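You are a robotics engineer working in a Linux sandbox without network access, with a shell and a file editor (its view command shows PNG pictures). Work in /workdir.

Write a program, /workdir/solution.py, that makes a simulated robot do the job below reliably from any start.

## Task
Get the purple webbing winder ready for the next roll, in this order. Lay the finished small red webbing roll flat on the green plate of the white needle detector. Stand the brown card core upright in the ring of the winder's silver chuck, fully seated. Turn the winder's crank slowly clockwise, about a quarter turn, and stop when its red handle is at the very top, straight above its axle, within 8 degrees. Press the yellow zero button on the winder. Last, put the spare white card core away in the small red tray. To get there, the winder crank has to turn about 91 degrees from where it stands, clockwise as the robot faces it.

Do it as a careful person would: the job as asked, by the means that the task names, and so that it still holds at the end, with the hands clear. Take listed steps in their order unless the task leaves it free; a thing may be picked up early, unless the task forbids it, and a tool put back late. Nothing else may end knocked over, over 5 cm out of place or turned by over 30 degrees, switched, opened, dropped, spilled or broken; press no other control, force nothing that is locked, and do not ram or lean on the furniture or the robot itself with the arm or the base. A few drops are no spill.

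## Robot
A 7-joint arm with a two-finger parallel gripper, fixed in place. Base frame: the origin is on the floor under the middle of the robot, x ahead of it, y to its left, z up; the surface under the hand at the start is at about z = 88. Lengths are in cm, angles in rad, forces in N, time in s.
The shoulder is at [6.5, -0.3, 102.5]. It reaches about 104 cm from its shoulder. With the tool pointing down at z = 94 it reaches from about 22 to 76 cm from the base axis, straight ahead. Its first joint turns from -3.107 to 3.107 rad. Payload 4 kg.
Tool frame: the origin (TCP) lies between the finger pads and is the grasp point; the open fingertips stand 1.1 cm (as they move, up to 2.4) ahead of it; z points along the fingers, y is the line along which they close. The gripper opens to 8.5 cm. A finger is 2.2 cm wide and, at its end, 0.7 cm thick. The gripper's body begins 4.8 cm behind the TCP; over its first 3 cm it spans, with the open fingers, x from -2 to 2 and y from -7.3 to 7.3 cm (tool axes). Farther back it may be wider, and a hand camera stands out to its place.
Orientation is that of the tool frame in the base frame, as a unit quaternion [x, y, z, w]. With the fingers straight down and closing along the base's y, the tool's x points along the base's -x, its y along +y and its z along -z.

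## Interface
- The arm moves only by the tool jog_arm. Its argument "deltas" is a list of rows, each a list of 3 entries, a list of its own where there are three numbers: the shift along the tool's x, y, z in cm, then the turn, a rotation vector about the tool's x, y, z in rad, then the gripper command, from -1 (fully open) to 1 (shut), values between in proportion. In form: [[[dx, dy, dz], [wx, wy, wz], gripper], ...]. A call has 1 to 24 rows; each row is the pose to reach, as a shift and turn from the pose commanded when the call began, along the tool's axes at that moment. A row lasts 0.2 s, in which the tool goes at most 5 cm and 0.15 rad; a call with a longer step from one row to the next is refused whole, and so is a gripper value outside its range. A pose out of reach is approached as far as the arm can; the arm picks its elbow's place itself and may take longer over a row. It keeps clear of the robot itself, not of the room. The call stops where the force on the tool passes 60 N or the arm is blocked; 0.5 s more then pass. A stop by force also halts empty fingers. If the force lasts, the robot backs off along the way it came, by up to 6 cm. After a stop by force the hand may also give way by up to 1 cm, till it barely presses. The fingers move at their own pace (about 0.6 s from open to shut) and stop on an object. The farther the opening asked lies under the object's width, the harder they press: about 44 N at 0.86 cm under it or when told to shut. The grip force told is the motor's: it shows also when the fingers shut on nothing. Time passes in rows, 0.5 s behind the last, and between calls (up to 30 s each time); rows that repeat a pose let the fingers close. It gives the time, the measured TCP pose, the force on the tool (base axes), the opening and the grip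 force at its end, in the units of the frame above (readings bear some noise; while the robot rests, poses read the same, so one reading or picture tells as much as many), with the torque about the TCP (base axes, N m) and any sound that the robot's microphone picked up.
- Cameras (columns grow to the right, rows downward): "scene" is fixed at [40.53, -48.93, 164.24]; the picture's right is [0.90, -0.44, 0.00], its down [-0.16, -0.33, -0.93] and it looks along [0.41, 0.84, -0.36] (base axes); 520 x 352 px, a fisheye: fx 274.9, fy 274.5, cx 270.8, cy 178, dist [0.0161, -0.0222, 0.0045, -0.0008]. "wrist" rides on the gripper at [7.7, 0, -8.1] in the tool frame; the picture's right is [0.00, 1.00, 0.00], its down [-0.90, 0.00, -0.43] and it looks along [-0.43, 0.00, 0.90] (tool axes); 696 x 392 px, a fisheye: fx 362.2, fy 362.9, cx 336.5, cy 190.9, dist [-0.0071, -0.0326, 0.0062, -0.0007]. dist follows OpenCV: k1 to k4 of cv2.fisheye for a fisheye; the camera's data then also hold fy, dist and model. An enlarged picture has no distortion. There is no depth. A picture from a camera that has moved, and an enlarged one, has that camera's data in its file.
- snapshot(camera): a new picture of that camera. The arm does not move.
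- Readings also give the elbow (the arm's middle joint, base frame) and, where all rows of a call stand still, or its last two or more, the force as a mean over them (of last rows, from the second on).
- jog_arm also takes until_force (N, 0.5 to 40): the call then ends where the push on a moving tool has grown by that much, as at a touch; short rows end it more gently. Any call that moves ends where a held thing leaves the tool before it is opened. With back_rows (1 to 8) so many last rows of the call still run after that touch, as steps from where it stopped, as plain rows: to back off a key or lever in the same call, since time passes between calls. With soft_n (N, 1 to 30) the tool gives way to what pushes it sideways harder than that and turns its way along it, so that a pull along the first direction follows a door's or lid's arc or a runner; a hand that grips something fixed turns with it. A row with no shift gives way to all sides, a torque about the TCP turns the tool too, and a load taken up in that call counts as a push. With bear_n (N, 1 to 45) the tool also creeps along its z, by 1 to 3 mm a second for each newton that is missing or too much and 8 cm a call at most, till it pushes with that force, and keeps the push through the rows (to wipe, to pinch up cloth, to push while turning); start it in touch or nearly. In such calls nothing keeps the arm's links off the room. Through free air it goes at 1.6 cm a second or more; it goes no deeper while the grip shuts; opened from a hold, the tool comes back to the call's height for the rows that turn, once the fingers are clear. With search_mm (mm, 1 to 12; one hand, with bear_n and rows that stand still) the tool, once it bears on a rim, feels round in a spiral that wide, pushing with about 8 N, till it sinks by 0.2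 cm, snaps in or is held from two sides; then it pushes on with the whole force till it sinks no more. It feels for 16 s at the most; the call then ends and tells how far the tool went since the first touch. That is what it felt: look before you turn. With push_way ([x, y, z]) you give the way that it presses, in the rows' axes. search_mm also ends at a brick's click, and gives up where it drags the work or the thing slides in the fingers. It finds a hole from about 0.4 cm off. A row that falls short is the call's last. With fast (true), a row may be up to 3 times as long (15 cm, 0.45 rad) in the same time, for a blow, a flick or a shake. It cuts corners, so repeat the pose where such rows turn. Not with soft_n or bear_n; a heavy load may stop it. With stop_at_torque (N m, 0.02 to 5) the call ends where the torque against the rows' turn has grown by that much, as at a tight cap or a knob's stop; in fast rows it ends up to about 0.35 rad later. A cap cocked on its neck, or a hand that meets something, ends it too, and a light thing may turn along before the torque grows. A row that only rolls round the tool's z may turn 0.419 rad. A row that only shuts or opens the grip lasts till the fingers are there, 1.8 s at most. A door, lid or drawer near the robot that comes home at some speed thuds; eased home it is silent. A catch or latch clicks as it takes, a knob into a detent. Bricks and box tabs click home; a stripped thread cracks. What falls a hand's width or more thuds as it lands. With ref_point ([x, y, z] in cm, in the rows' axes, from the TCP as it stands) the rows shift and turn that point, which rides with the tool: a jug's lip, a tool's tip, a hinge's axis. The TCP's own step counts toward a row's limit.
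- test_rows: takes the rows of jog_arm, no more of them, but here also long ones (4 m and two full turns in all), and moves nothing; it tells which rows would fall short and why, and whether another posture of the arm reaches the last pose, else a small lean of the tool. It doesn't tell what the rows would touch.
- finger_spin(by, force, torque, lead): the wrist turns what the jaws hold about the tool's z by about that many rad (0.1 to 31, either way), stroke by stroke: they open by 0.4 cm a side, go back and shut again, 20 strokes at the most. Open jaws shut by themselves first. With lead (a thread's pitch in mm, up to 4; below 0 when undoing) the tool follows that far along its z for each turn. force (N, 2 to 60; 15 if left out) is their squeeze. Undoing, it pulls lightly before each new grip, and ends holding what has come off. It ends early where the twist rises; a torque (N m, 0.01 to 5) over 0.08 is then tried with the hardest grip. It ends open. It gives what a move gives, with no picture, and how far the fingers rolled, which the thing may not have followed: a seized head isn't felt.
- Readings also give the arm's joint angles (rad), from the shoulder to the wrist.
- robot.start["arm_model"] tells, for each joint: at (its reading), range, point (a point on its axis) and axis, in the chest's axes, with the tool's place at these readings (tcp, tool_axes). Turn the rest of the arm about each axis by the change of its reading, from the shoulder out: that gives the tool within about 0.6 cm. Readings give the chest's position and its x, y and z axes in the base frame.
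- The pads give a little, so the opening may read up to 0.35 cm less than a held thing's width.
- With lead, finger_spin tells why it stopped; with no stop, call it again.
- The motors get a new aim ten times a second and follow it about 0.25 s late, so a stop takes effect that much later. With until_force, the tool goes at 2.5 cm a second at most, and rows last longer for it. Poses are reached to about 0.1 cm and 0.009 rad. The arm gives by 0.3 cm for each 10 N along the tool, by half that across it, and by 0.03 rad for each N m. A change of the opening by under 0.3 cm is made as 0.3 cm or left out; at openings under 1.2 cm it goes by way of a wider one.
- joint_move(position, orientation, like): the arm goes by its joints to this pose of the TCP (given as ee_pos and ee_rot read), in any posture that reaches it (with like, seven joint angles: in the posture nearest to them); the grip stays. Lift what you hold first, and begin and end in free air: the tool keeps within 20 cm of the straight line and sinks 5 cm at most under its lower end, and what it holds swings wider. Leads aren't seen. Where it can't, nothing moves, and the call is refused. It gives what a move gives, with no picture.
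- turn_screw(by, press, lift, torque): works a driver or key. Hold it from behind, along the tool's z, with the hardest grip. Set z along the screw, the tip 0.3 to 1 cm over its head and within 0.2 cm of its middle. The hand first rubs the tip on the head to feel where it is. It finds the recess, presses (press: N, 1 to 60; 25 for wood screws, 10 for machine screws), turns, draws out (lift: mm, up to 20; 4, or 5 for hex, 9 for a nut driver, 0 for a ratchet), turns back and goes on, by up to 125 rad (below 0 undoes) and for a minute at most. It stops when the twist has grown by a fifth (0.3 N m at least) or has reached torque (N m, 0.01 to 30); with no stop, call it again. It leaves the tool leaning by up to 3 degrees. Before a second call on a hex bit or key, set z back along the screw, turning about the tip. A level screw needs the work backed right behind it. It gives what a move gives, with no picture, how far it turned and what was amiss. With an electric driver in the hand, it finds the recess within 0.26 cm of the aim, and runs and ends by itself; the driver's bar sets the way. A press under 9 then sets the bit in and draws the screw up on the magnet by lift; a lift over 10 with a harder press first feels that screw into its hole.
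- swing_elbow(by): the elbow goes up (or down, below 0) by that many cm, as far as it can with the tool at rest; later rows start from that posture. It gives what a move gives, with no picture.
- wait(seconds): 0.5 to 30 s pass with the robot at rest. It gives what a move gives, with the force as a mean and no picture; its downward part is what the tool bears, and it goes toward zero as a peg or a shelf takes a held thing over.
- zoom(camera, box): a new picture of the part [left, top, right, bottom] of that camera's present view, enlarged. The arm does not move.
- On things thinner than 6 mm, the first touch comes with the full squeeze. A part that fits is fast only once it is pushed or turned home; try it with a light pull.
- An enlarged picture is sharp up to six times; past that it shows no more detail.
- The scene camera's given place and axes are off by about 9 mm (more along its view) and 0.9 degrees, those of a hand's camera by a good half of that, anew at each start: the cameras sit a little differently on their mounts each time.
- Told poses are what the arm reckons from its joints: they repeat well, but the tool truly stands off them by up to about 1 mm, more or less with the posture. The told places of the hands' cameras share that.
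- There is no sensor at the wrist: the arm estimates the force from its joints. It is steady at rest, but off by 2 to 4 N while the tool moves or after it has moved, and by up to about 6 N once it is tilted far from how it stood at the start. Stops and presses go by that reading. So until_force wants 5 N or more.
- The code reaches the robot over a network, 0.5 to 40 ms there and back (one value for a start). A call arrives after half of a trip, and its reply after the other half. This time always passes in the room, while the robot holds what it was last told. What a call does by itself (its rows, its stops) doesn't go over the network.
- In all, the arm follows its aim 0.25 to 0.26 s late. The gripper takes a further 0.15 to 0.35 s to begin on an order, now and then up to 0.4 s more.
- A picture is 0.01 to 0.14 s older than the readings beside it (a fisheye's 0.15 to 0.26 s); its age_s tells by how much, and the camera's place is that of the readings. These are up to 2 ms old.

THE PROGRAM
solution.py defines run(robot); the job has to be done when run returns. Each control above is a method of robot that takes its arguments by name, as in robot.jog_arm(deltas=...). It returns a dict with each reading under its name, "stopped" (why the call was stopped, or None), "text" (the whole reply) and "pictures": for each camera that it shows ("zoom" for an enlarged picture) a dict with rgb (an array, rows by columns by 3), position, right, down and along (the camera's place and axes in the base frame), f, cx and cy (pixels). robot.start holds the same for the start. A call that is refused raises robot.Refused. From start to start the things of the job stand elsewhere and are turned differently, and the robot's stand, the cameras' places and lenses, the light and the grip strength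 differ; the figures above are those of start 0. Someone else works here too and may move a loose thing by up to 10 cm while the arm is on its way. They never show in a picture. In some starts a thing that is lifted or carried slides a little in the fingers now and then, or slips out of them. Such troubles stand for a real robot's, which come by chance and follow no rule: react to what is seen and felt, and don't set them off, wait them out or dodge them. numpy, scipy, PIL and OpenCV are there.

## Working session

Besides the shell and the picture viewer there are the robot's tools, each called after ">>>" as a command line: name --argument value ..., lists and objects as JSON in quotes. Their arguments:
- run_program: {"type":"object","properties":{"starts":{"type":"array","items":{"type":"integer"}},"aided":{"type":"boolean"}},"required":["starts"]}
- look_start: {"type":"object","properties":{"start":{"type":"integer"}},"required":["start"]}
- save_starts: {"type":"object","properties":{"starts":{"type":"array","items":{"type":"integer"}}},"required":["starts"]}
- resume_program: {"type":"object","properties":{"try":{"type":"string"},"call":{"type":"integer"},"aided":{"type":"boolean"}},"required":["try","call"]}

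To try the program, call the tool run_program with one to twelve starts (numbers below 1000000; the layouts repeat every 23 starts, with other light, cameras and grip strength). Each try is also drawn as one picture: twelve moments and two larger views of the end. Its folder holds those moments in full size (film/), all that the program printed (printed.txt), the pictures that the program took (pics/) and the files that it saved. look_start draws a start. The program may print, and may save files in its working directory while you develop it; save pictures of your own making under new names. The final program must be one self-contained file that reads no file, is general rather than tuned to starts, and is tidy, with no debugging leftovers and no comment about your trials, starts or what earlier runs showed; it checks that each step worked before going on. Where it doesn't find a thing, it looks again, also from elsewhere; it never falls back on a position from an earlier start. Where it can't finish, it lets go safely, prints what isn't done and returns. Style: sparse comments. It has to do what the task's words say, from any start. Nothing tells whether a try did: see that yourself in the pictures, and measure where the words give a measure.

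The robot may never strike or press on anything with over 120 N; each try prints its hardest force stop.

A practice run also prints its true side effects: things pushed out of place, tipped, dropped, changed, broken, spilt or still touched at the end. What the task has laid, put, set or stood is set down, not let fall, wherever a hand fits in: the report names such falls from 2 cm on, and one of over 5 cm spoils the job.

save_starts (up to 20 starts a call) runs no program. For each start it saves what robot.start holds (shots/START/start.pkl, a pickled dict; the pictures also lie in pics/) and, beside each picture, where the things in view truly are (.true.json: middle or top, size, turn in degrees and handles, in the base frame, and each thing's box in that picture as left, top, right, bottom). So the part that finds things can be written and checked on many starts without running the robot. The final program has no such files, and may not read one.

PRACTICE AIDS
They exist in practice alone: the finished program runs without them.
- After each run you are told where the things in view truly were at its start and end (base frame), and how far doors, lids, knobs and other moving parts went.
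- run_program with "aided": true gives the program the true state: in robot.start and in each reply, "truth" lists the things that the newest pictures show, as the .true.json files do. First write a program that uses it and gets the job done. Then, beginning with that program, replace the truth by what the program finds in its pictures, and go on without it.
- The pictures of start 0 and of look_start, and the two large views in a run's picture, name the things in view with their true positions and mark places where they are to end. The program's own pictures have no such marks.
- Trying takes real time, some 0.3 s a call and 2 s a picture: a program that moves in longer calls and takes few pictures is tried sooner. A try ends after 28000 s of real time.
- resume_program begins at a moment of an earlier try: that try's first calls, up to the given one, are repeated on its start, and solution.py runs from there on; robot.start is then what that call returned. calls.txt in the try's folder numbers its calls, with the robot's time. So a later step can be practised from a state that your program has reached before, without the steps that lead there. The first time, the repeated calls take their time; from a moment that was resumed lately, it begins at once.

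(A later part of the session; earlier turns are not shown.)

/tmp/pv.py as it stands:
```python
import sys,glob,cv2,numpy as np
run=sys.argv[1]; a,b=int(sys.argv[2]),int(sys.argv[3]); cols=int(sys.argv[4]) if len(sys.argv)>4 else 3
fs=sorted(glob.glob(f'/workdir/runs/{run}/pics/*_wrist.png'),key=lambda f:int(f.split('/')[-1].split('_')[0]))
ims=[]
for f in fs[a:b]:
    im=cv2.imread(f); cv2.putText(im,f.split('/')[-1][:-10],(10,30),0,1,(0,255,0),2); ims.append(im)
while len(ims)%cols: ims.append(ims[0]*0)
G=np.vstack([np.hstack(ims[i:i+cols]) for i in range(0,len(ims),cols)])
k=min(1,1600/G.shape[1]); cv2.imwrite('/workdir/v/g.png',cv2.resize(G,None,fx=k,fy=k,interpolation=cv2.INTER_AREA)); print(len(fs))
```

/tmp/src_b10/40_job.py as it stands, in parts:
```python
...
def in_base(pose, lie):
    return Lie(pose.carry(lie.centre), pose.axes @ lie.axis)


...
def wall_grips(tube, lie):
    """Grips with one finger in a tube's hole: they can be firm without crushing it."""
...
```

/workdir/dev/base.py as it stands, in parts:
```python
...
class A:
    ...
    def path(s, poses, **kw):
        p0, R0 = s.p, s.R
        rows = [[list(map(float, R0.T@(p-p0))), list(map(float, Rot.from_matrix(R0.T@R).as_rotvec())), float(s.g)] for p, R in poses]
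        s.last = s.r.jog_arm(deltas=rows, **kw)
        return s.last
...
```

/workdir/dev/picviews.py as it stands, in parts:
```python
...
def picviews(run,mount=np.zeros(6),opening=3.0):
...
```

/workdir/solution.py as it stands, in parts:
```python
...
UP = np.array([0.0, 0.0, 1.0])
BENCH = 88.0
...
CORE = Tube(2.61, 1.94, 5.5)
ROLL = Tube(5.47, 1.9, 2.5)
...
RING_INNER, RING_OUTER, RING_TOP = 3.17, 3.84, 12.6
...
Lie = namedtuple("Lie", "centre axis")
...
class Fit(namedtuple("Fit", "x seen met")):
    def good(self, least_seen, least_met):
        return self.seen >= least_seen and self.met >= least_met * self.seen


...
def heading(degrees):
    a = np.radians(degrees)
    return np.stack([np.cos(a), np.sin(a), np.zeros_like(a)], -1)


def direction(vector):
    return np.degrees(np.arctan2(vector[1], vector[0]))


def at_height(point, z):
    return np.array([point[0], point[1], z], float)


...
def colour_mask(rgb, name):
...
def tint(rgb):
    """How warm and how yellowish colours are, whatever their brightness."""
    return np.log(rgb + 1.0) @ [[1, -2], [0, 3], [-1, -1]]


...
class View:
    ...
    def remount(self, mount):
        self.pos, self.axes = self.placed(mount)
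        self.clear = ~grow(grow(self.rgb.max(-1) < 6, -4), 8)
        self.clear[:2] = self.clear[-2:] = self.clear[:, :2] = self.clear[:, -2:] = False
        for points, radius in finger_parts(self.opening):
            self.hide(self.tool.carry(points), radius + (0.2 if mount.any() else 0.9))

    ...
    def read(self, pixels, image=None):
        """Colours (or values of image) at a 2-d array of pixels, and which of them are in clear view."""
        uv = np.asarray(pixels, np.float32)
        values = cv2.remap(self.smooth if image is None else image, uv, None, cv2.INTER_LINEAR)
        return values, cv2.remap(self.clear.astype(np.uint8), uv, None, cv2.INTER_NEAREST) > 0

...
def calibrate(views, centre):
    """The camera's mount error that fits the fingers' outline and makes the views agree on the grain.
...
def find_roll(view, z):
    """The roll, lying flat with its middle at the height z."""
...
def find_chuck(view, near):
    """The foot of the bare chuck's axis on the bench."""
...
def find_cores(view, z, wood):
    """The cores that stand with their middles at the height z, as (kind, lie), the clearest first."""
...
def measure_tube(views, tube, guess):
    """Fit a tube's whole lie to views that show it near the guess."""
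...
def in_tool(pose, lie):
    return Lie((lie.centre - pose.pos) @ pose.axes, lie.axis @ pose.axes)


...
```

>>> run_program --starts '[700113,700114,700115,700116,700117,700118,700119,700120,700121,700122,700123,811457]'

```text
start 700113: the program ran to its end; ended at 262 s after 126 calls; force stops 0; side effects: none; picture: runs/041_start700113/film.png
truly, at the start (base frame, cm): small webbing roll middle [60.8, 27.0, 101.8], turned 179.0 degrees; needle detector plate top [76.8, -18.0, 94.3], turned -90.0 degrees; card core middle [41.1, 28.5, 90.7], turned 143.0 degrees; winder chuck top [60.8, 27.0, 99.4], turned -1.0 degrees; winder crank middle [49.1, 31.0, 97.4], turned to 88.9 degrees (shut 0.0, open 360.0); webbing winder zero button middle [75.8, 27.0, 104.5], slid to -0.0 (shut 0.0, open 0.4); card core middle [53.4, 48.7, 90.7], turned 91.0 degrees; red tray middle [54.3, 5.6, 90.7], turned -6.0 degrees; winder chuck middle [60.8, 27.0, 99.5], turned to 88.9 degrees (shut 0.0, open 360.0)
truly, at the end (base frame, cm): small webbing roll middle [72.7, -17.9, 95.5], turned -166.0 degrees; needle detector plate top [76.8, -18.0, 94.3], turned -90.0 degrees; card core middle [60.7, 27.0, 102.1], turned -137.0 degrees; winder chuck top [60.8, 27.0, 99.4], turned 92.0 degrees; winder crank middle [49.1, 26.8, 101.5], turned to 182.3 degrees (shut 0.0, open 360.0); webbing winder zero button middle [75.8, 27.0, 104.5], slid to -0.0 (shut 0.0, open 0.4); card core middle [54.7, 5.4, 91.1], turned 135.0 degrees; red tray middle [54.3, 5.6, 90.7], turned -6.0 degrees; winder chuck middle [60.8, 27.0, 99.5], turned to 182.3 degrees (shut 0.0, open 360.0)
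truly, parts that move: winder crank turns from 0 (shut) to 360 (open) degrees: 88.9 at the start, 88.3 to 182.3 on the way, 182.3 at the end; webbing winder zero button slides from 0 (shut) to 4 (open) mm: -0 at the start, -0 to 4 on the way, -0 at the end; winder chuck turns from 0 (shut) to 360 (open) degrees: 88.9 at the start, 88.3 to 182.3 on the way, 182.3 at the end; counting scale sample button slides from 0 (shut) to 4 (open) mm: -0 at the start, -0 to -0 on the way, -0 at the end; sample size dial turns from 0 (shut) to 140 (open) degrees: 0 at the start, 0 to 0 on the way, 0 at the end; detector gain dial turns from 0 (shut) to 140 (open) degrees: 0 at the start, 0 to 0 on the way, 0 at the end; needle detector power switch turns from 0 (shut) to 90 (open) degrees: 0 at the start, 0 to 0 on the way, 0 at the end; supply platter turns from 0 (shut) to 360 (open) degrees: -0 at the start, -72.9 to -0 on the way, -72.9 at the end

start 700114: the program ran to its end; ended at 245 s after 127 calls; force stops 0; side effects: none; picture: runs/041_start700114/film.png
truly, at the start (base frame, cm): small webbing roll middle [50.8, 27.0, 101.8], turned 179.0 degrees; needle detector plate top [66.8, -18.0, 94.3], turned -90.0 degrees; card core middle [32.9, 40.5, 90.7], turned 65.0 degrees; winder chuck top [50.8, 27.0, 99.4], turned -1.0 degrees; winder crank middle [39.1, 31.0, 97.4], turned to 88.9 degrees (shut 0.0, open 360.0); webbing winder zero button middle [65.8, 27.0, 104.5], slid to -0.0 (shut 0.0, open 0.4); card core middle [24.3, 41.4, 90.7], turned 86.0 degrees; red tray middle [42.2, -12.6, 90.7], turned -167.0 degrees; winder chuck middle [50.8, 27.0, 99.5], turned to 88.9 degrees (shut 0.0, open 360.0)
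truly, at the end (base frame, cm): small webbing roll middle [64.9, -17.8, 95.5], turned 134.0 degrees; needle detector plate top [66.8, -18.0, 94.3], turned -90.0 degrees; card core middle [50.7, 27.0, 102.1], turned 128.0 degrees; winder chuck top [50.8, 27.0, 99.4], turned 92.0 degrees; winder crank middle [39.1, 26.9, 101.5], turned to 181.7 degrees (shut 0.0, open 360.0); webbing winder zero button middle [65.8, 27.0, 104.5], slid to -0.0 (shut 0.0, open 0.4); card core middle [42.2, -12.6, 91.1], turned -18.0 degrees; red tray middle [42.2, -12.6, 90.7], turned -167.0 degrees; winder chuck middle [50.8, 27.0, 99.5], turned to 181.7 degrees (shut 0.0, open 360.0)
truly, parts that move: winder crank turns from 0 (shut) to 360 (open) degrees: 88.9 at the start, 88.8 to 181.7 on the way, 181.7 at the end; webbing winder zero button slides from 0 (shut) to 4 (open) mm: -0 at the start, -0 to 4 on the way, -0 at the end; winder chuck turns from 0 (shut) to 360 (open) degrees: 88.9 at the start, 88.8 to 181.7 on the way, 181.7 at the end; counting scale sample button slides from 0 (shut) to 4 (open) mm: -0 at the start, -0 to -0 on the way, -0 at the end; detector gain dial turns from 0 (shut) to 140 (open) degrees: 0 at the start, 0 to 0 on the way, 0 at the end; needle detector power switch turns from 0 (shut) to 90 (open) degrees: 0 at the start, 0 to 0 on the way, 0 at the end; sample size dial turns from 0 (shut) to 140 (open) degrees: 0 at the start, 0 to 0 on the way, 0 at the end; supply platter turns from 0 (shut) to 360 (open) degrees: -0 at the start, -72.2 to -0 on the way, -72.2 at the end

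start 700115: the program ran to its end; ended at 257 s after 127 calls; force stops 0; side effects: none; picture: runs/041_start700115/film.png
truly, at the start (base frame, cm): small webbing roll middle [60.8, 27.0, 101.8], turned 179.0 degrees; needle detector plate top [76.8, -18.0, 94.3], turned -90.0 degrees; card core middle [55.0, 56.7, 90.7], turned -28.0 degrees; winder crank middle [49.1, 31.0, 97.4], turned to 88.9 degrees (shut 0.0, open 360.0); webbing winder zero button middle [75.8, 27.0, 104.5], slid to -0.0 (shut 0.0, open 0.4); card core middle [49.5, 47.6, 90.7], turned 40.0 degrees; red tray middle [41.8, 22.0, 90.7], turned 109.0 degrees; winder chuck middle [60.8, 27.0, 99.5], turned to 88.9 degrees (shut 0.0, open 360.0)
truly, at the end (base frame, cm): small webbing roll middle [72.4, -17.8, 95.5], turned -180.0 degrees; needle detector plate top [76.8, -18.0, 94.3], turned -90.0 degrees; card core middle [61.0, 27.0, 102.1], turned 59.0 degrees; winder chuck top [60.8, 27.0, 99.4], turned 90.0 degrees; winder crank middle [49.1, 27.0, 101.5], turned to 179.7 degrees (shut 0.0, open 360.0); webbing winder zero button middle [75.8, 27.0, 104.5], slid to -0.0 (shut 0.0, open 0.4); card core middle [41.7, 22.0, 91.1], turned 6.0 degrees; red tray middle [41.8, 22.0, 90.7], turned 109.0 degrees; winder chuck middle [60.8, 27.0, 99.5], turned to 179.7 degrees (shut 0.0, open 360.0)
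truly, parts that move: winder crank turns from 0 (shut) to 360 (open) degrees: 88.9 at the start, 88 to 179.7 on the way, 179.7 at the end; webbing winder zero button slides from 0 (shut) to 4 (open) mm: -0 at the start, -0 to 4 on the way, -0 at the end; winder chuck turns from 0 (shut) to 360 (open) degrees: 88.9 at the start, 88.7 to 179.7 on the way, 179.7 at the end; winder chuck turns from 0 (shut) to 360 (open) degrees: 88.9 at the start, 88 to 179.7 on the way, 179.7 at the end; counting scale sample button slides from 0 (shut) to 4 (open) mm: -0 at the start, -0 to -0 on the way, -0 at the end; sample size dial turns from 0 (shut) to 140 (open) degrees: 0 at the start, 0 to 0 on the way, 0 at the end; detector gain dial turns from 0 (shut) to 140 (open) degrees: 0 at the start, 0 to 0 on the way, 0 at the end; needle detector power switch turns from 0 (shut) to 90 (open) degrees: 0 at the start, 0 to 0 on the way, 0 at the end

start 700116: the program ran to its end; ended at 267 s after 134 calls; force stops 0; side effects: none; picture: runs/041_start700116/film.png
truly, at the start (base frame, cm): small webbing roll middle [60.8, 32.0, 101.8], turned 179.0 degrees; needle detector plate top [76.8, -13.0, 94.3], turned -90.0 degrees; card core middle [32.4, 54.0, 90.7], turned -168.0 degrees; winder chuck top [60.8, 32.0, 99.4], turned -1.0 degrees; winder crank middle [49.1, 36.0, 97.4], turned to 88.9 degrees (shut 0.0, open 360.0); webbing winder zero button middle [75.8, 32.0, 104.5], slid to -0.0 (shut 0.0, open 0.4); card core middle [42.9, 48.9, 90.7], turned -19.0 degrees; red tray middle [44.2, 13.0, 90.7], turned -172.0 degrees; winder chuck middle [60.8, 32.0, 99.5], turned to 88.9 degrees (shut 0.0, open 360.0)
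truly, at the end (base frame, cm): small webbing roll middle [74.6, -13.0, 95.5], turned 180.0 degrees; needle detector plate top [76.8, -13.0, 94.3], turned -90.0 degrees; card core middle [61.0, 31.9, 102.1], turned -136.0 degrees; winder chuck top [60.8, 32.0, 99.4], turned 90.0 degrees; winder crank middle [49.1, 32.0, 101.5], turned to 180.4 degrees (shut 0.0, open 360.0); webbing winder zero button middle [75.8, 32.0, 104.5], slid to -0.0 (shut 0.0, open 0.4); card core middle [44.1, 13.1, 91.1], turned -4.0 degrees; red tray middle [44.2, 13.0, 90.7], turned -172.0 degrees; winder chuck middle [60.8, 32.0, 99.5], turned to 180.4 degrees (shut 0.0, open 360.0)
truly, parts that move: winder crank turns from 0 (shut) to 360 (open) degrees: 88.9 at the start, 88.7 to 180.4 on the way, 180.4 at the end; webbing winder zero button slides from 0 (shut) to 4 (open) mm: -0 at the start, -0 to 4 on the way, -0 at the end; winder chuck turns from 0 (shut) to 360 (open) degrees: 88.9 at the start, 88.7 to 180.4 on the way, 180.4 at the end; counting scale sample button slides from 0 (shut) to 4 (open) mm: -0 at the start, -0 to -0 on the way, -0 at the end; detector gain dial turns from 0 (shut) to 140 (open) degrees: 0 at the start, 0 to 0 on the way, 0 at the end; needle detector power switch turns from 0 (shut) to 90 (open) degrees: 0 at the start, 0 to 0 on the way, 0 at the end; sample size dial turns from 0 (shut) to 140 (open) degrees: 0 at the start, 0 to 0 on the way, 0 at the end; supply platter turns from 0 (shut) to 360 (open) degrees: -0 at the start, -71.2 to -0 on the way, -71.2 at the end

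start 700117: the program ran to its end; ended at 250 s after 128 calls; force stops 0; side effects: none; picture: runs/041_start700117/film.png
truly, at the start (base frame, cm): small webbing roll middle [55.8, 27.0, 101.8], turned 179.0 degrees; needle detector plate top [71.8, -18.0, 94.3], turned -90.0 degrees; card core middle [43.0, 26.8, 90.7], turned 132.0 degrees; winder chuck top [55.8, 27.0, 99.4], turned -1.0 degrees; winder crank middle [44.1, 31.0, 97.4], turned to 88.9 degrees (shut 0.0, open 360.0); webbing winder zero button middle [70.8, 27.0, 104.5], slid to -0.0 (shut 0.0, open 0.4); card core middle [30.3, 44.5, 90.7], turned -67.0 degrees; red tray middle [39.0, -13.4, 90.7], turned 168.0 degrees; winder chuck middle [55.8, 27.0, 99.5], turned to 88.9 degrees (shut 0.0, open 360.0)
truly, at the end (base frame, cm): small webbing roll middle [69.8, -17.9, 95.5], turned 134.0 degrees; needle detector plate top [71.8, -18.0, 94.3], turned -90.0 degrees; card core middle [55.8, 26.8, 102.1], turned -128.0 degrees; winder chuck top [55.8, 27.0, 99.4], turned 92.0 degrees; winder crank middle [44.1, 26.8, 101.5], turned to 181.9 degrees (shut 0.0, open 360.0); webbing winder zero button middle [70.8, 27.0, 104.5], slid to -0.0 (shut 0.0, open 0.4); card core middle [39.1, -13.4, 91.1], turned 158.0 degrees; red tray middle [39.0, -13.4, 90.7], turned 168.0 degrees; winder chuck middle [55.8, 27.0, 99.5], turned to 181.9 degrees (shut 0.0, open 360.0)
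truly, parts that move: winder crank turns from 0 (shut) to 360 (open) degrees: 88.9 at the start, 88.8 to 181.9 on the way, 181.9 at the end; webbing winder zero button slides from 0 (shut) to 4 (open) mm: -0 at the start, -0 to 4 on the way, -0 at the end; winder chuck turns from 0 (shut) to 360 (open) degrees: 88.9 at the start, 88.8 to 181.9 on the way, 181.9 at the end; counting scale sample button slides from 0 (shut) to 4 (open) mm: -0 at the start, -0 to -0 on the way, -0 at the end; detector gain dial turns from 0 (shut) to 140 (open) degrees: 0 at the start, 0 to 0 on the way, 0 at the end; needle detector power switch turns from 0 (shut) to 90 (open) degrees: 0 at the start, 0 to 0 on the way, 0 at the end; sample size dial turns from 0 (shut) to 140 (open) degrees: 0 at the start, 0 to 0 on the way, 0 at the end; supply platter turns from 0 (shut) to 360 (open) degrees: -0 at the start, -71.8 to -0 on the way, -71.8 at the end

start 700118: the program ran to its end; ended at 261 s after 138 calls; force stops 0; side effects: none; picture: runs/041_start700118/film.png
truly, at the start (base frame, cm): small webbing roll middle [50.8, 27.0, 101.8], turned 179.0 degrees; needle detector plate top [66.8, -18.0, 94.3], turned -90.0 degrees; card core middle [23.4, 47.7, 90.7], turned 90.0 degrees; winder chuck top [50.8, 27.0, 99.4], turned -1.0 degrees; winder crank middle [39.1, 31.0, 97.4], turned to 88.9 degrees (shut 0.0, open 360.0); webbing winder zero button middle [65.8, 27.0, 104.5], slid to -0.0 (shut 0.0, open 0.4); card core middle [36.4, 22.7, 90.7], turned 140.0 degrees; red tray middle [29.4, 0.4, 90.7], turned -159.0 degrees; winder chuck middle [50.8, 27.0, 99.5], turned to 88.9 degrees (shut 0.0, open 360.0)
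truly, at the end (base frame, cm): small webbing roll middle [64.6, -17.8, 95.5], turned 136.0 degrees; needle detector plate top [66.8, -18.0, 94.3], turned -90.0 degrees; card core middle [50.7, 26.9, 102.1], turned 149.0 degrees; winder chuck top [50.8, 27.0, 99.4], turned 89.0 degrees; winder crank middle [39.1, 27.0, 101.5], turned to 179.4 degrees (shut 0.0, open 360.0); webbing winder zero button middle [65.8, 27.0, 104.5], slid to -0.0 (shut 0.0, open 0.4); card core middle [29.4, 0.4, 91.1], turned 66.0 degrees; red tray middle [29.4, 0.4, 90.7], turned -159.0 degrees; winder chuck middle [50.8, 27.0, 99.5], turned to 179.4 degrees (shut 0.0, open 360.0)
truly, parts that move: winder crank turns from 0 (shut) to 360 (open) degrees: 88.9 at the start, 87.7 to 179.4 on the way, 179.4 at the end; webbing winder zero button slides from 0 (shut) to 4 (open) mm: -0 at the start, -0 to 4 on the way, -0 at the end; winder chuck turns from 0 (shut) to 360 (open) degrees: 88.9 at the start, 87.7 to 179.4 on the way, 179.4 at the end; counting scale sample button slides from 0 (shut) to 4 (open) mm: -0 at the start, -0 to -0 on the way, -0 at the end; detector gain dial turns from 0 (shut) to 140 (open) degrees: 0 at the start, 0 to 0 on the way, 0 at the end; needle detector power switch turns from 0 (shut) to 90 (open) degrees: 0 at the start, 0 to 0 on the way, 0 at the end; sample size dial turns from 0 (shut) to 140 (open) degrees: 0 at the start, 0 to 0 on the way, 0 at the end; supply platter turns from 0 (shut) to 360 (open) degrees: -0 at the start, -70.8 to -0 on the way, -70.8 at the end

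start 700119: the program ran to its end; ended at 244 s after 127 calls; force stops 0; side effects: none; picture: runs/041_start700119/film.png
truly, at the start (base frame, cm): small webbing roll middle [50.8, 22.0, 101.8], turned 179.0 degrees; needle detector plate top [66.8, -23.0, 94.3], turned -90.0 degrees; card core middle [29.2, 40.8, 90.7], turned 87.0 degrees; winder chuck top [50.8, 22.0, 99.4], turned -1.0 degrees; winder crank middle [39.1, 26.0, 97.4], turned to 88.9 degrees (shut 0.0, open 360.0); webbing winder zero button middle [65.8, 22.0, 104.5], slid to -0.0 (shut 0.0, open 0.4); card core middle [25.3, 28.5, 90.7], turned -179.0 degrees; red tray middle [44.2, -17.9, 90.7], turned 97.0 degrees; winder chuck middle [50.8, 22.0, 99.5], turned to 88.9 degrees (shut 0.0, open 360.0)
truly, at the end (base frame, cm): small webbing roll middle [64.6, -22.8, 95.5], turned 135.0 degrees; needle detector plate top [66.8, -23.0, 94.3], turned -90.0 degrees; card core middle [51.0, 22.0, 102.1], turned 134.0 degrees; winder chuck top [50.8, 22.0, 99.4], turned 92.0 degrees; winder crank middle [39.1, 21.8, 101.5], turned to 182.1 degrees (shut 0.0, open 360.0); webbing winder zero button middle [65.8, 22.0, 104.5], slid to -0.0 (shut 0.0, open 0.4); card core middle [44.0, -18.0, 91.1], turned 135.0 degrees; red tray middle [44.2, -17.9, 90.7], turned 97.0 degrees; winder chuck middle [50.8, 22.0, 99.5], turned to 182.1 degrees (shut 0.0, open 360.0)
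truly, parts that move: winder crank turns from 0 (shut) to 360 (open) degrees: 88.9 at the start, 88.8 to 182.1 on the way, 182.1 at the end; webbing winder zero button slides from 0 (shut) to 4 (open) mm: -0 at the start, -0 to 4 on the way, -0 at the end; winder chuck turns from 0 (shut) to 360 (open) degrees: 88.9 at the start, 88.8 to 182.1 on the way, 182.1 at the end; counting scale sample button slides from 0 (shut) to 4 (open) mm: -0 at the start, -0 to -0 on the way, -0 at the end; sample size dial turns from 0 (shut) to 140 (open) degrees: 0 at the start, 0 to 0 on the way, 0 at the end; winder chuck turns from 0 (shut) to 360 (open) degrees: 88.9 at the start, 88.8 to 182.1 on the way, 182.1 at the end; needle detector power switch turns from 0 (shut) to 90 (open) degrees: 0 at the start, 0 to 0 on the way, 0 at the end; detector gain dial turns from 0 (shut) to 140 (open) degrees: 0 at the start, 0 to 0 on the way, 0 at the end

start 700120: the program ran to its end; ended at 279 s after 149 calls; force stops 0; side effects: none; picture: runs/041_start700120/film.png
truly, at the start (base frame, cm): small webbing roll middle [55.8, 27.0, 101.8], turned 179.0 degrees; needle detector plate top [71.8, -18.0, 94.3], turned -90.0 degrees; card core middle [39.4, 30.4, 90.7], turned 159.0 degrees; winder chuck top [55.8, 27.0, 99.4], turned -1.0 degrees; winder crank middle [44.1, 31.0, 97.4], turned to 88.9 degrees (shut 0.0, open 360.0); webbing winder zero button middle [70.8, 27.0, 104.5], slid to -0.0 (shut 0.0, open 0.4); card core middle [38.0, 44.0, 90.7], turned -85.0 degrees; red tray middle [37.9, -23.1, 90.7], turned -12.0 degrees; winder chuck middle [55.8, 27.0, 99.5], turned to 88.9 degrees (shut 0.0, open 360.0)
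truly, at the end (base frame, cm): small webbing roll middle [69.8, -17.9, 95.5], turned 134.0 degrees; needle detector plate top [71.8, -18.0, 94.3], turned -90.0 degrees; card core middle [55.5, 27.1, 102.1], turned -133.0 degrees; winder chuck top [55.8, 27.0, 99.4], turned 90.0 degrees; winder crank middle [44.1, 27.0, 101.5], turned to 179.7 degrees (shut 0.0, open 360.0); webbing winder zero button middle [70.8, 27.0, 104.5], slid to -0.0 (shut 0.0, open 0.4); card core middle [38.1, -23.0, 91.1], turned 151.0 degrees; red tray middle [37.9, -23.1, 90.7], turned -12.0 degrees; winder chuck middle [55.8, 27.0, 99.5], turned to 179.7 degrees (shut 0.0, open 360.0)
truly, parts that move: winder crank turns from 0 (shut) to 360 (open) degrees: 88.9 at the start, 88.6 to 179.7 on the way, 179.7 at the end; webbing winder zero button slides from 0 (shut) to 4 (open) mm: -0 at the start, -0 to 4 on the way, -0 at the end; winder chuck turns from 0 (shut) to 360 (open) degrees: 88.9 at the start, 88.6 to 179.7 on the way, 179.7 at the end; counting scale sample button slides from 0 (shut) to 4 (open) mm: -0 at the start, -0 to -0 on the way, -0 at the end; detector gain dial turns from 0 (shut) to 140 (open) degrees: 0 at the start, 0 to 0 on the way, 0 at the end; needle detector power switch turns from 0 (shut) to 90 (open) degrees: 0 at the start, 0 to 0 on the way, 0 at the end; sample size dial turns from 0 (shut) to 140 (open) degrees: 0 at the start, 0 to 0 on the way, 0 at the end; supply platter turns from 0 (shut) to 360 (open) degrees: -0 at the start, -70.8 to -0 on the way, -70.8 at the end
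Trying again: the brown core met something on its way down.

start 700121: the program ran to its end; ended at 252 s after 126 calls; force stops 0; side effects: none; picture: runs/041_start700121/film.png
truly, at the start (base frame, cm): small webbing roll middle [60.8, 22.0, 101.8], turned 179.0 degrees; needle detector plate top [76.8, -23.0, 94.3], turned -90.0 degrees; card core middle [33.2, 39.5, 90.7], turned -131.0 degrees; winder chuck top [60.8, 22.0, 99.4], turned -1.0 degrees; winder crank middle [49.1, 26.0, 97.4], turned to 88.9 degrees (shut 0.0, open 360.0); webbing winder zero button middle [75.8, 22.0, 104.5], slid to -0.0 (shut 0.0, open 0.4); card core middle [54.4, 40.8, 90.7], turned -68.0 degrees; red tray middle [43.8, -22.5, 90.7], turned -113.0 degrees; winder chuck middle [60.8, 22.0, 99.5], turned to 88.9 degrees (shut 0.0, open 360.0)
truly, at the end (base frame, cm): small webbing roll middle [70.4, -23.1, 95.5], turned 178.0 degrees; needle detector plate top [76.8, -23.0, 94.3], turned -90.0 degrees; card core middle [60.5, 21.7, 102.1], turned -80.0 degrees; winder chuck top [60.8, 22.0, 99.4], turned 92.0 degrees; winder crank middle [49.1, 21.8, 101.5], turned to 181.9 degrees (shut 0.0, open 360.0); webbing winder zero button middle [75.8, 22.0, 104.5], slid to -0.0 (shut 0.0, open 0.4); card core middle [43.8, -22.4, 91.1], turned -144.0 degrees; red tray middle [43.8, -22.5, 90.7], turned -113.0 degrees; winder chuck middle [60.8, 22.0, 99.5], turned to 181.9 degrees (shut 0.0, open 360.0)
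truly, parts that move: winder crank turns from 0 (shut) to 360 (open) degrees: 88.9 at the start, 88.8 to 181.9 on the way, 181.9 at the end; webbing winder zero button slides from 0 (shut) to 4 (open) mm: -0 at the start, -0 to 4 on the way, -0 at the end; winder chuck turns from 0 (shut) to 360 (open) degrees: 88.9 at the start, 88.8 to 181.9 on the way, 181.9 at the end; counting scale sample button slides from 0 (shut) to 4 (open) mm: -0 at the start, -0 to -0 on the way, -0 at the end; sample size dial turns from 0 (shut) to 140 (open) degrees: 0 at the start, 0 to 0 on the way, 0 at the end; detector gain dial turns from 0 (shut) to 140 (open) degrees: 0 at the start, 0 to 0 on the way, 0 at the end; needle detector power switch turns from 0 (shut) to 90 (open) degrees: 0 at the start, 0 to 0 on the way, 0 at the end; supply platter turns from 0 (shut) to 360 (open) degrees: -0 at the start, -72.3 to -0 on the way, -72.3 at the end

start 700122: the program ran to its end; ended at 263 s after 131 calls; force stops 0; side effects: none; picture: runs/041_start700122/film.png
truly, at the start (base frame, cm): small webbing roll middle [55.8, 32.0, 101.8], turned 179.0 degrees; needle detector plate top [71.8, -13.0, 94.3], turned -90.0 degrees; card core middle [47.6, 53.9, 90.7], turned 170.0 degrees; winder chuck top [55.8, 32.0, 99.4], turned -1.0 degrees; winder crank middle [44.1, 36.0, 97.4], turned to 88.9 degrees (shut 0.0, open 360.0); webbing winder zero button middle [70.8, 32.0, 104.5], slid to -0.0 (shut 0.0, open 0.4); card core middle [28.5, 48.0, 90.7], turned -151.0 degrees; red tray middle [35.3, 6.0, 90.7], turned -60.0 degrees; winder chuck middle [55.8, 32.0, 99.5], turned to 88.9 degrees (shut 0.0, open 360.0)
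truly, at the end (base frame, cm): small webbing roll middle [69.8, -12.7, 95.5], turned 136.0 degrees; needle detector plate top [71.8, -13.0, 94.3], turned -90.0 degrees; card core middle [56.0, 32.2, 102.1], turned -98.0 degrees; winder chuck top [55.8, 32.0, 99.4], turned 91.0 degrees; winder crank middle [44.1, 31.9, 101.5], turned to 181.4 degrees (shut 0.0, open 360.0); webbing winder zero button middle [70.8, 32.0, 104.5], slid to -0.0 (shut 0.0, open 0.4); card core middle [35.4, 5.8, 91.1], turned 153.0 degrees; red tray middle [35.3, 6.0, 90.7], turned -60.0 degrees; winder chuck middle [55.8, 32.0, 99.5], turned to 181.4 degrees (shut 0.0, open 360.0)
truly, parts that move: winder crank turns from 0 (shut) to 360 (open) degrees: 88.9 at the start, 88.5 to 181.4 on the way, 181.4 at the end; webbing winder zero button slides from 0 (shut) to 4 (open) mm: -0 at the start, -0 to 4 on the way, -0 at the end; winder chuck turns from 0 (shut) to 360 (open) degrees: 88.9 at the start, 88.5 to 181.4 on the way, 181.4 at the end; counting scale sample button slides from 0 (shut) to 4 (open) mm: -0 at the start, -0 to -0 on the way, -0 at the end; detector gain dial turns from 0 (shut) to 140 (open) degrees: 0 at the start, 0 to 0 on the way, 0 at the end; needle detector power switch turns from 0 (shut) to 90 (open) degrees: 0 at the start, 0 to 0 on the way, 0 at the end; sample size dial turns from 0 (shut) to 140 (open) degrees: 0 at the start, 0 to 0 on the way, 0 at the end; supply platter turns from 0 (shut) to 360 (open) degrees: -0 at the start, -71.4 to -0 on the way, -71.4 at the end

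start 700123: the program ran to its end; ended at 262 s after 138 calls; force stops 0; side effects: none; picture: runs/041_start700123/film.png
truly, at the start (base frame, cm): small webbing roll middle [50.8, 27.0, 101.8], turned 179.0 degrees; needle detector plate top [66.8, -18.0, 94.3], turned -90.0 degrees; card core middle [28.4, 52.7, 90.7], turned 38.0 degrees; winder chuck top [50.8, 27.0, 99.4], turned -1.0 degrees; winder crank middle [39.1, 31.0, 97.4], turned to 88.9 degrees (shut 0.0, open 360.0); webbing winder zero button middle [65.8, 27.0, 104.5], slid to -0.0 (shut 0.0, open 0.4); card core middle [30.9, 32.2, 90.7], turned 166.0 degrees; red tray middle [38.4, -6.2, 90.7], turned -131.0 degrees; winder chuck middle [50.8, 27.0, 99.5], turned to 88.9 degrees (shut 0.0, open 360.0)
truly, at the end (base frame, cm): small webbing roll middle [64.8, -17.9, 95.5], turned 134.0 degrees; needle detector plate top [66.8, -18.0, 94.3], turned -90.0 degrees; card core middle [51.1, 27.1, 102.1], turned 89.0 degrees; winder chuck top [50.8, 27.0, 99.4], turned 93.0 degrees; winder crank middle [39.1, 26.8, 101.5], turned to 182.7 degrees (shut 0.0, open 360.0); webbing winder zero button middle [65.8, 27.0, 104.5], slid to -0.0 (shut 0.0, open 0.4); card core middle [38.6, -6.1, 91.1], turned 74.0 degrees; red tray middle [38.4, -6.2, 90.7], turned -131.0 degrees; winder chuck middle [50.8, 27.0, 99.5], turned to 182.7 degrees (shut 0.0, open 360.0)
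truly, parts that move: winder crank turns from 0 (shut) to 360 (open) degrees: 88.9 at the start, 88.6 to 182.7 on the way, 182.7 at the end; webbing winder zero button slides from 0 (shut) to 4 (open) mm: -0 at the start, -0 to 4 on the way, -0 at the end; winder chuck turns from 0 (shut) to 360 (open) degrees: 88.9 at the start, 88.6 to 182.7 on the way, 182.7 at the end; counting scale sample button slides from 0 (shut) to 4 (open) mm: -0 at the start, -0 to -0 on the way, -0 at the end; detector gain dial turns from 0 (shut) to 140 (open) degrees: 0 at the start, 0 to 0 on the way, 0 at the end; needle detector power switch turns from 0 (shut) to 90 (open) degrees: 0 at the start, 0 to 0 on the way, 0 at the end; sample size dial turns from 0 (shut) to 140 (open) degrees: 0 at the start, 0 to 0 on the way, 0 at the end; supply platter turns from 0 (shut) to 360 (open) degrees: -0 at the start, -73.2 to -0 on the way, -73.2 at the end

start 811457: the program ran to its end; ended at 252 s after 132 calls; force stops 0; side effects: none; picture: runs/041_start811457/film.png
truly, at the start (base frame, cm): small webbing roll middle [50.8, 27.0, 101.8], turned 179.0 degrees; needle detector plate top [66.8, -18.0, 94.3], turned -90.0 degrees; card core middle [32.9, 40.5, 90.7], turned 65.0 degrees; winder chuck top [50.8, 27.0, 99.4], turned -1.0 degrees; winder crank middle [39.1, 31.0, 97.4], turned to 88.9 degrees (shut 0.0, open 360.0); webbing winder zero button middle [65.8, 27.0, 104.5], slid to -0.0 (shut 0.0, open 0.4); card core middle [24.3, 41.4, 90.7], turned 86.0 degrees; red tray middle [42.2, -12.6, 90.7], turned -167.0 degrees; winder chuck middle [50.8, 27.0, 99.5], turned to 88.9 degrees (shut 0.0, open 360.0)
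truly, at the end (base frame, cm): small webbing roll middle [64.5, -17.8, 95.5], turned 135.0 degrees; needle detector plate top [66.8, -18.0, 94.3], turned -90.0 degrees; card core middle [50.6, 27.0, 102.1], turned 128.0 degrees; winder chuck top [50.8, 27.0, 99.4], turned 88.0 degrees; winder crank middle [39.1, 27.1, 101.5], turned to 178.4 degrees (shut 0.0, open 360.0); webbing winder zero button middle [65.8, 27.0, 104.5], slid to -0.0 (shut 0.0, open 0.4); card core middle [42.1, -12.7, 91.1], turned -20.0 degrees; red tray middle [42.2, -12.6, 90.7], turned -167.0 degrees; winder chuck middle [50.8, 27.0, 99.5], turned to 178.4 degrees (shut 0.0, open 360.0)
truly, parts that move: winder crank turns from 0 (shut) to 360 (open) degrees: 88.9 at the start, 87.9 to 178.4 on the way, 178.4 at the end; webbing winder zero button slides from 0 (shut) to 4 (open) mm: -0 at the start, -0 to 4 on the way, -0 at the end; winder chuck turns from 0 (shut) to 360 (open) degrees: 88.9 at the start, 87.9 to 178.4 on the way, 178.4 at the end; counting scale sample button slides from 0 (shut) to 4 (open) mm: -0 at the start, -0 to -0 on the way, -0 at the end; detector gain dial turns from 0 (shut) to 140 (open) degrees: 0 at the start, 0 to 0 on the way, 0 at the end; needle detector power switch turns from 0 (shut) to 90 (open) degrees: 0 at the start, 0 to 0 on the way, 0 at the end; sample size dial turns from 0 (shut) to 140 (open) degrees: 0 at the start, 0 to 0 on the way, 0 at the end; supply platter turns from 0 (shut) to 360 (open) degrees: -0 at the start, -69.1 to -0 on the way, -69.1 at the end
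```

```bash
cd /workdir; python /tmp/pv.py 041_start700120 10 19 3; sed -n 42,82p runs/041_start700120/calls.txt | tr '\n' ';'
```

```text
36
42 87.9 s jog_arm;43 88.6 s jog_arm;44 88.6 s snapshot;45 89.7 s jog_arm;46 92.6 s jog_arm;47 93.9 s jog_arm;48 97.2 s jog_arm;49 100.6 s jog_arm;50 101.3 s jog_arm;51 101.4 s snapshot;52 102.2 s jog_arm;53 105.2 s jog_arm;54 106.1 s jog_arm;55 108.3 s jog_arm;56 109.0 s jog_arm;57 109.0 s snapshot;58 111.3 s jog_arm;59 112.1 s jog_arm;60 112.1 s snapshot;61 115.2 s jog_arm;62 116.0 s jog_arm;63 116.0 s snapshot;64 116.8 s jog_arm;65 120.7 s jog_arm;66 122.0 s jog_arm;67 125.3 s jog_arm;68 128.1 s jog_arm;69 128.8 s jog_arm;70 128.8 s snapshot;71 131.7 s jog_arm;72 132.4 s jog_arm;73 132.5 s snapshot;74 137.0 s jog_arm;75 137.7 s jog_arm;76 137.8 s snapshot;77 140.6 s jog_arm;78 141.3 s jog_arm;79 141.3 s snapshot;80 146.3 s jog_arm;81 148.0 s jog_arm;82 149.5 s jog_arm;
```

View /workdir/v/g.png

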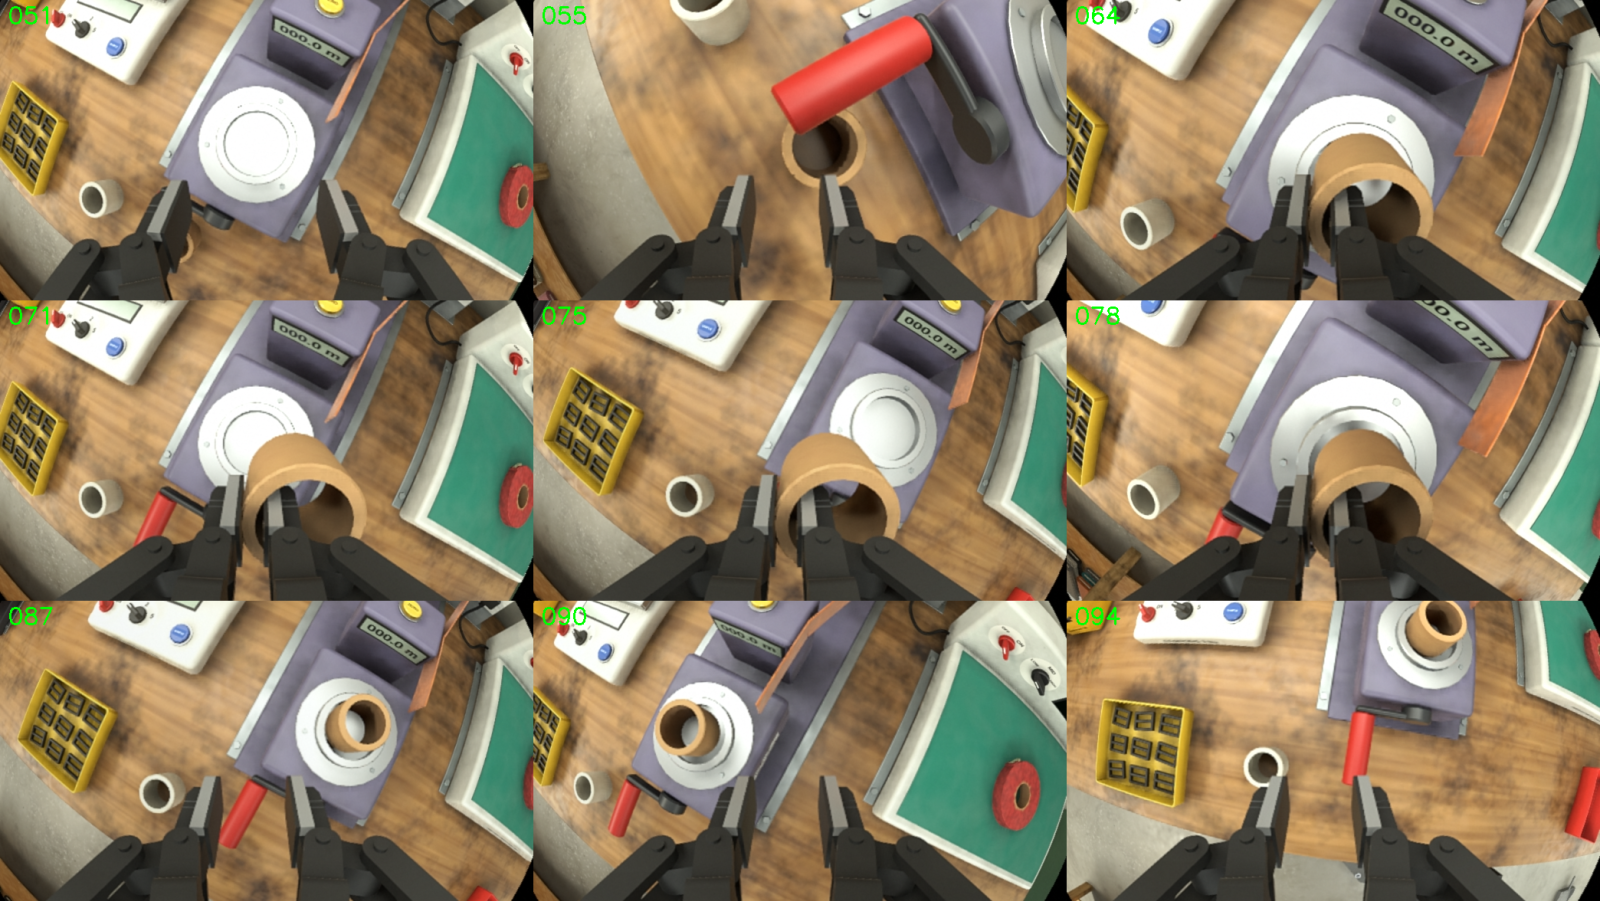

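```bash
cd /workdir && cat dev/picviews.py; cat runs/041_start700120/pics/064_wrist.json | head -c 700
```

```text
import json
def picviews(run,mount=np.zeros(6),opening=3.0):
    out=[]
    for f in sorted(glob.glob(f'/workdir/runs/{run}/pics/*_wrist.json'),key=lambda f:int(f.split('/')[-1].split('_')[0]))[1:]:
        p=json.load(open(f)); p['rgb']=cv2.imread(f[:-4]+'png')[:,:,::-1].copy()
        r,d,a=(np.array(p[k]) for k in('right','down','along'))
        A=np.array([-0.43*a-0.903*d,r,0.903*a-0.43*d]).T
        v=View(p,Pose(np.array(p['position'])-A@CAMERA_PLACE,A),opening,mount); v.tag=f.split('/')[-1][:-11]; out.append(v)
    return out
{"position": [57.47, 30.5, 118.07], "right": [0.4995, -0.8663, 0.004], "down": [-0.8662, -0.4993, 0.0199], "along": [-0.0153, -0.0134, -0.9998], "f": 362.2, "cx": 336.5, "cy": 190.9, "fy": 362.9, "dist": [-0.0071, -0.0326, 0.0062, -0.0007], "model": "fisheye", "age_s": 0.235}
```

```bash
cd /workdir && cat > /tmp/c120.py <<'E'
import sys,glob; sys.path.insert(0,'/workdir')
from solution import *
exec(open('/workdir/dev/picviews.py').read())
np.set_printoptions(precision=2,suppress=True)
import os
for run,true in [('041_start700120',(55.8,27.0))]:
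    vs=picviews(run,opening=8.5)
    chuck=np.array([*true,BENCH])
    b=direction(chuck[:2]-[6.5,-.3])
    front=chuck-10*heading(b)+10*heading(b+110)
    mount,ok=calibrate(vs[:4],front); print(mount,ok)
    for v in vs:
        v.remount(mount)
    for v in vs[:4]:
        r=find_roll(v,BENCH+RING_TOP+ROLL.height/2); print(v.tag,'roll',r and r.centre)
    near=r.centre.copy() if r else chuck.copy(); near[2]=BENCH
    for v in vs[10:16]:
        if v.tag in('051','071','075','064','078'):
            print(v.tag,'tcp',v.tool.pos,'chuck',find_chuck(v,near),find_chuck(v,chuck))
    v=[v for v in vs if v.tag=='055'][0]; v.opening=3; v.remount(mount)
    wood=np.median(np.concatenate([tint(w.smooth[colour_mask(w.rgb,'brown')&w.clear]) for w in vs[:4]]),0)
    print('cores in 055',[(k,l.centre) for k,l in find_cores(v,BENCH+2.75,wood)],'true 39.4 30.4')
    for v in vs:
        if v.tag in('064','078'):
            v.opening=.8; v.remount(mount)
            g=Lie(np.array([*true,102.15+3]),UP)
            f=measure_tube([v],CORE,g); print(v.tag,'held',f.x.centre,f.x.axis,round(f.seen,2),round(f.met,2),'in tool',in_tool(v.tool,f.x))
E
OMP_NUM_THREADS=1 python /tmp/c120.py
```

```text
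[-0.32  0.28 -0.23  0.    0.    0.01] True
005 roll [ 55.83  26.91 101.85]
009 roll [ 55.94  26.92 101.85]
012 roll [ 55.89  26.94 101.85]
016 roll [ 55.87  26.96 101.85]
064 tcp [ 54.3   28.63 107.52] chuck [55.99 27.   88.  ] [55.99 26.99 88.  ]
071 tcp [ 52.28  24.83 116.26] chuck [55.86 26.94 88.  ] [55.87 26.93 88.  ]
075 tcp [ 46.32  33.05 115.4 ] chuck [55.86 26.97 88.  ] [55.85 26.97 88.  ]
078 tcp [ 54.91  28.88 107.87] chuck [55.89 26.92 88.  ] [55.89 26.93 88.  ]
cores in 055 [('brown core', array([39.47, 30.34, 90.75]))] true 39.4 30.4
064 held [ 55.83  27.13 104.95] [-0.18 -0.12  0.98] 0.41 0.38 in tool Lie(centre=array([-0.54,  2.05,  2.58]), axis=array([ 0.2 ,  0.02, -0.98]))
078 held [ 56.04  27.06 105.01] [-0.04 -0.03  1.  ] 0.41 0.4 in tool Lie(centre=array([-0.5 ,  2.19,  2.79]), axis=array([ 0.14, -0.01, -0.99]))
```

```bash
cd /workdir && cat >> /tmp/c120.py <<'E'
    lie=Lie(np.zeros(3),UP)
    plans={}
    for g in wall_grips(CORE,lie):
        h=in_tool(g.pose,lie)
        if h.centre[1]>0: plans[round(g.merit,2)]=h
    for v in vs:
        if v.tag in('064','071','075','078'):
            v.opening=.8; v.remount(mount)
            for m,h in plans.items():
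                f=measure_tube([v],CORE,in_base(v.tool,h)); t=in_tool(v.tool,f.x)
                print(v.tag,m,'plan',h.centre,h.axis,'->',t.centre,t.axis,round(f.seen,2),round(f.met/max(f.seen,.01),2))
E
OMP_NUM_THREADS=1 python /tmp/c120.py | tail -12
```

```text
064 -0.0 plan [-0.    2.27  2.5 ] [ 0.  0. -1.] -> [-0.53  2.05  2.57] [ 0.2   0.02 -0.98] 0.41 0.94
064 -0.12 plan [-0.29  2.27  2.46] [ 0.21  0.   -0.98] -> [-0.53  2.05  2.56] [ 0.2   0.02 -0.98] 0.41 0.94
064 -0.24 plan [-0.57  2.27  2.37] [ 0.41  0.   -0.91] -> [-0.42  1.68  1.56] [ 0.45 -0.02 -0.89] 0.38 0.45
071 -0.0 plan [-0.    2.27  2.5 ] [ 0.  0. -1.] -> [-0.6   2.19  2.74] [ 0.19 -0.02 -0.98] 0.41 0.97
071 -0.12 plan [-0.29  2.27  2.46] [ 0.21  0.   -0.98] -> [-0.59  2.18  2.72] [ 0.19 -0.02 -0.98] 0.41 0.97
071 -0.24 plan [-0.57  2.27  2.37] [ 0.41  0.   -0.91] -> [-0.59  2.19  2.72] [ 0.19 -0.02 -0.98] 0.41 0.97
075 -0.0 plan [-0.    2.27  2.5 ] [ 0.  0. -1.] -> [-1.09  2.45  3.49] [ 0.08  0.08 -0.99] 0.45 0.79
075 -0.12 plan [-0.29  2.27  2.46] [ 0.21  0.   -0.98] -> [-0.55  2.15  2.65] [ 0.19 -0.01 -0.98] 0.41 0.97
075 -0.24 plan [-0.57  2.27  2.37] [ 0.41  0.   -0.91] -> [-1.07  2.44  3.45] [ 0.07  0.07 -0.99] 0.44 0.77
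078 -0.0 plan [-0.    2.27  2.5 ] [ 0.  0. -1.] -> [-0.1   1.94  2.51] [ 0.08  0.03 -1.  ] 0.44 0.9
078 -0.12 plan [-0.29  2.27  2.46] [ 0.21  0.   -0.98] -> [-0.49  2.18  2.77] [ 0.14 -0.01 -0.99] 0.41 0.97
078 -0.24 plan [-0.57  2.27  2.37] [ 0.41  0.   -0.91] -> [-0.62  1.76  1.84] [ 0.45  0.01 -0.89] 0.37 0.43
```

```bash
cd /workdir && cat > dev/t_inhand.py <<'E'
import sys,glob,os,pickle; sys.path.insert(0,'/workdir')
from solution import *
from multiprocessing import Pool
exec(open('/workdir/dev/picviews.py').read())
np.set_printoptions(precision=2,suppress=True)
plans={}
for g in wall_grips(CORE,Lie(np.zeros(3),UP)):
    h=in_tool(g.pose,Lie(np.zeros(3),UP)); plans[(round(-100*g.merit),int(np.sign(h.centre[1])))]=h
def one(run):
    vs=picviews(run,opening=8.5)
    r=find_roll(vs[0],BENCH+RING_TOP+ROLL.height/2)
    chuck=at_height(r.centre,BENCH); b=direction(chuck[:2]-[6.5,-.3])
    mount,ok=calibrate(vs[:4],chuck-10*heading(b)+10*heading(b+110))
    out=[]
    for v in vs[7:]:
        v.opening=.8; v.remount(mount)
        fs={k:measure_tube([v],CORE,in_base(v.tool,h)) for k,h in plans.items()}
        fs={k:f._replace(x=in_tool(v.tool,f.x)) for k,f in fs.items()}
        k=max(fs,key=lambda k:fs[k].met/max(fs[k].seen,.01))
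        if fs[k].good(.3,.7): out.append((run,v.tag,k[1],mount,{t:fs[(t,k[1])] for t in(0,12,24)}))
    return out
if __name__=='__main__':
    runs=[os.path.basename(d) for d in sorted(glob.glob('/workdir/runs/04[01]_*')+glob.glob('/workdir/runs/03[012]_*'))]
    with Pool(2) as p: res=[x for o in p.map(one,runs) for x in o]
    pickle.dump(res,open('/tmp/inhand.pkl','wb')); print(len(res))
E
time OMP_NUM_THREADS=1 python dev/t_inhand.py
```

```text
229
real	5m49.797s
user	10m59.281s
sys	0m7.721s
```

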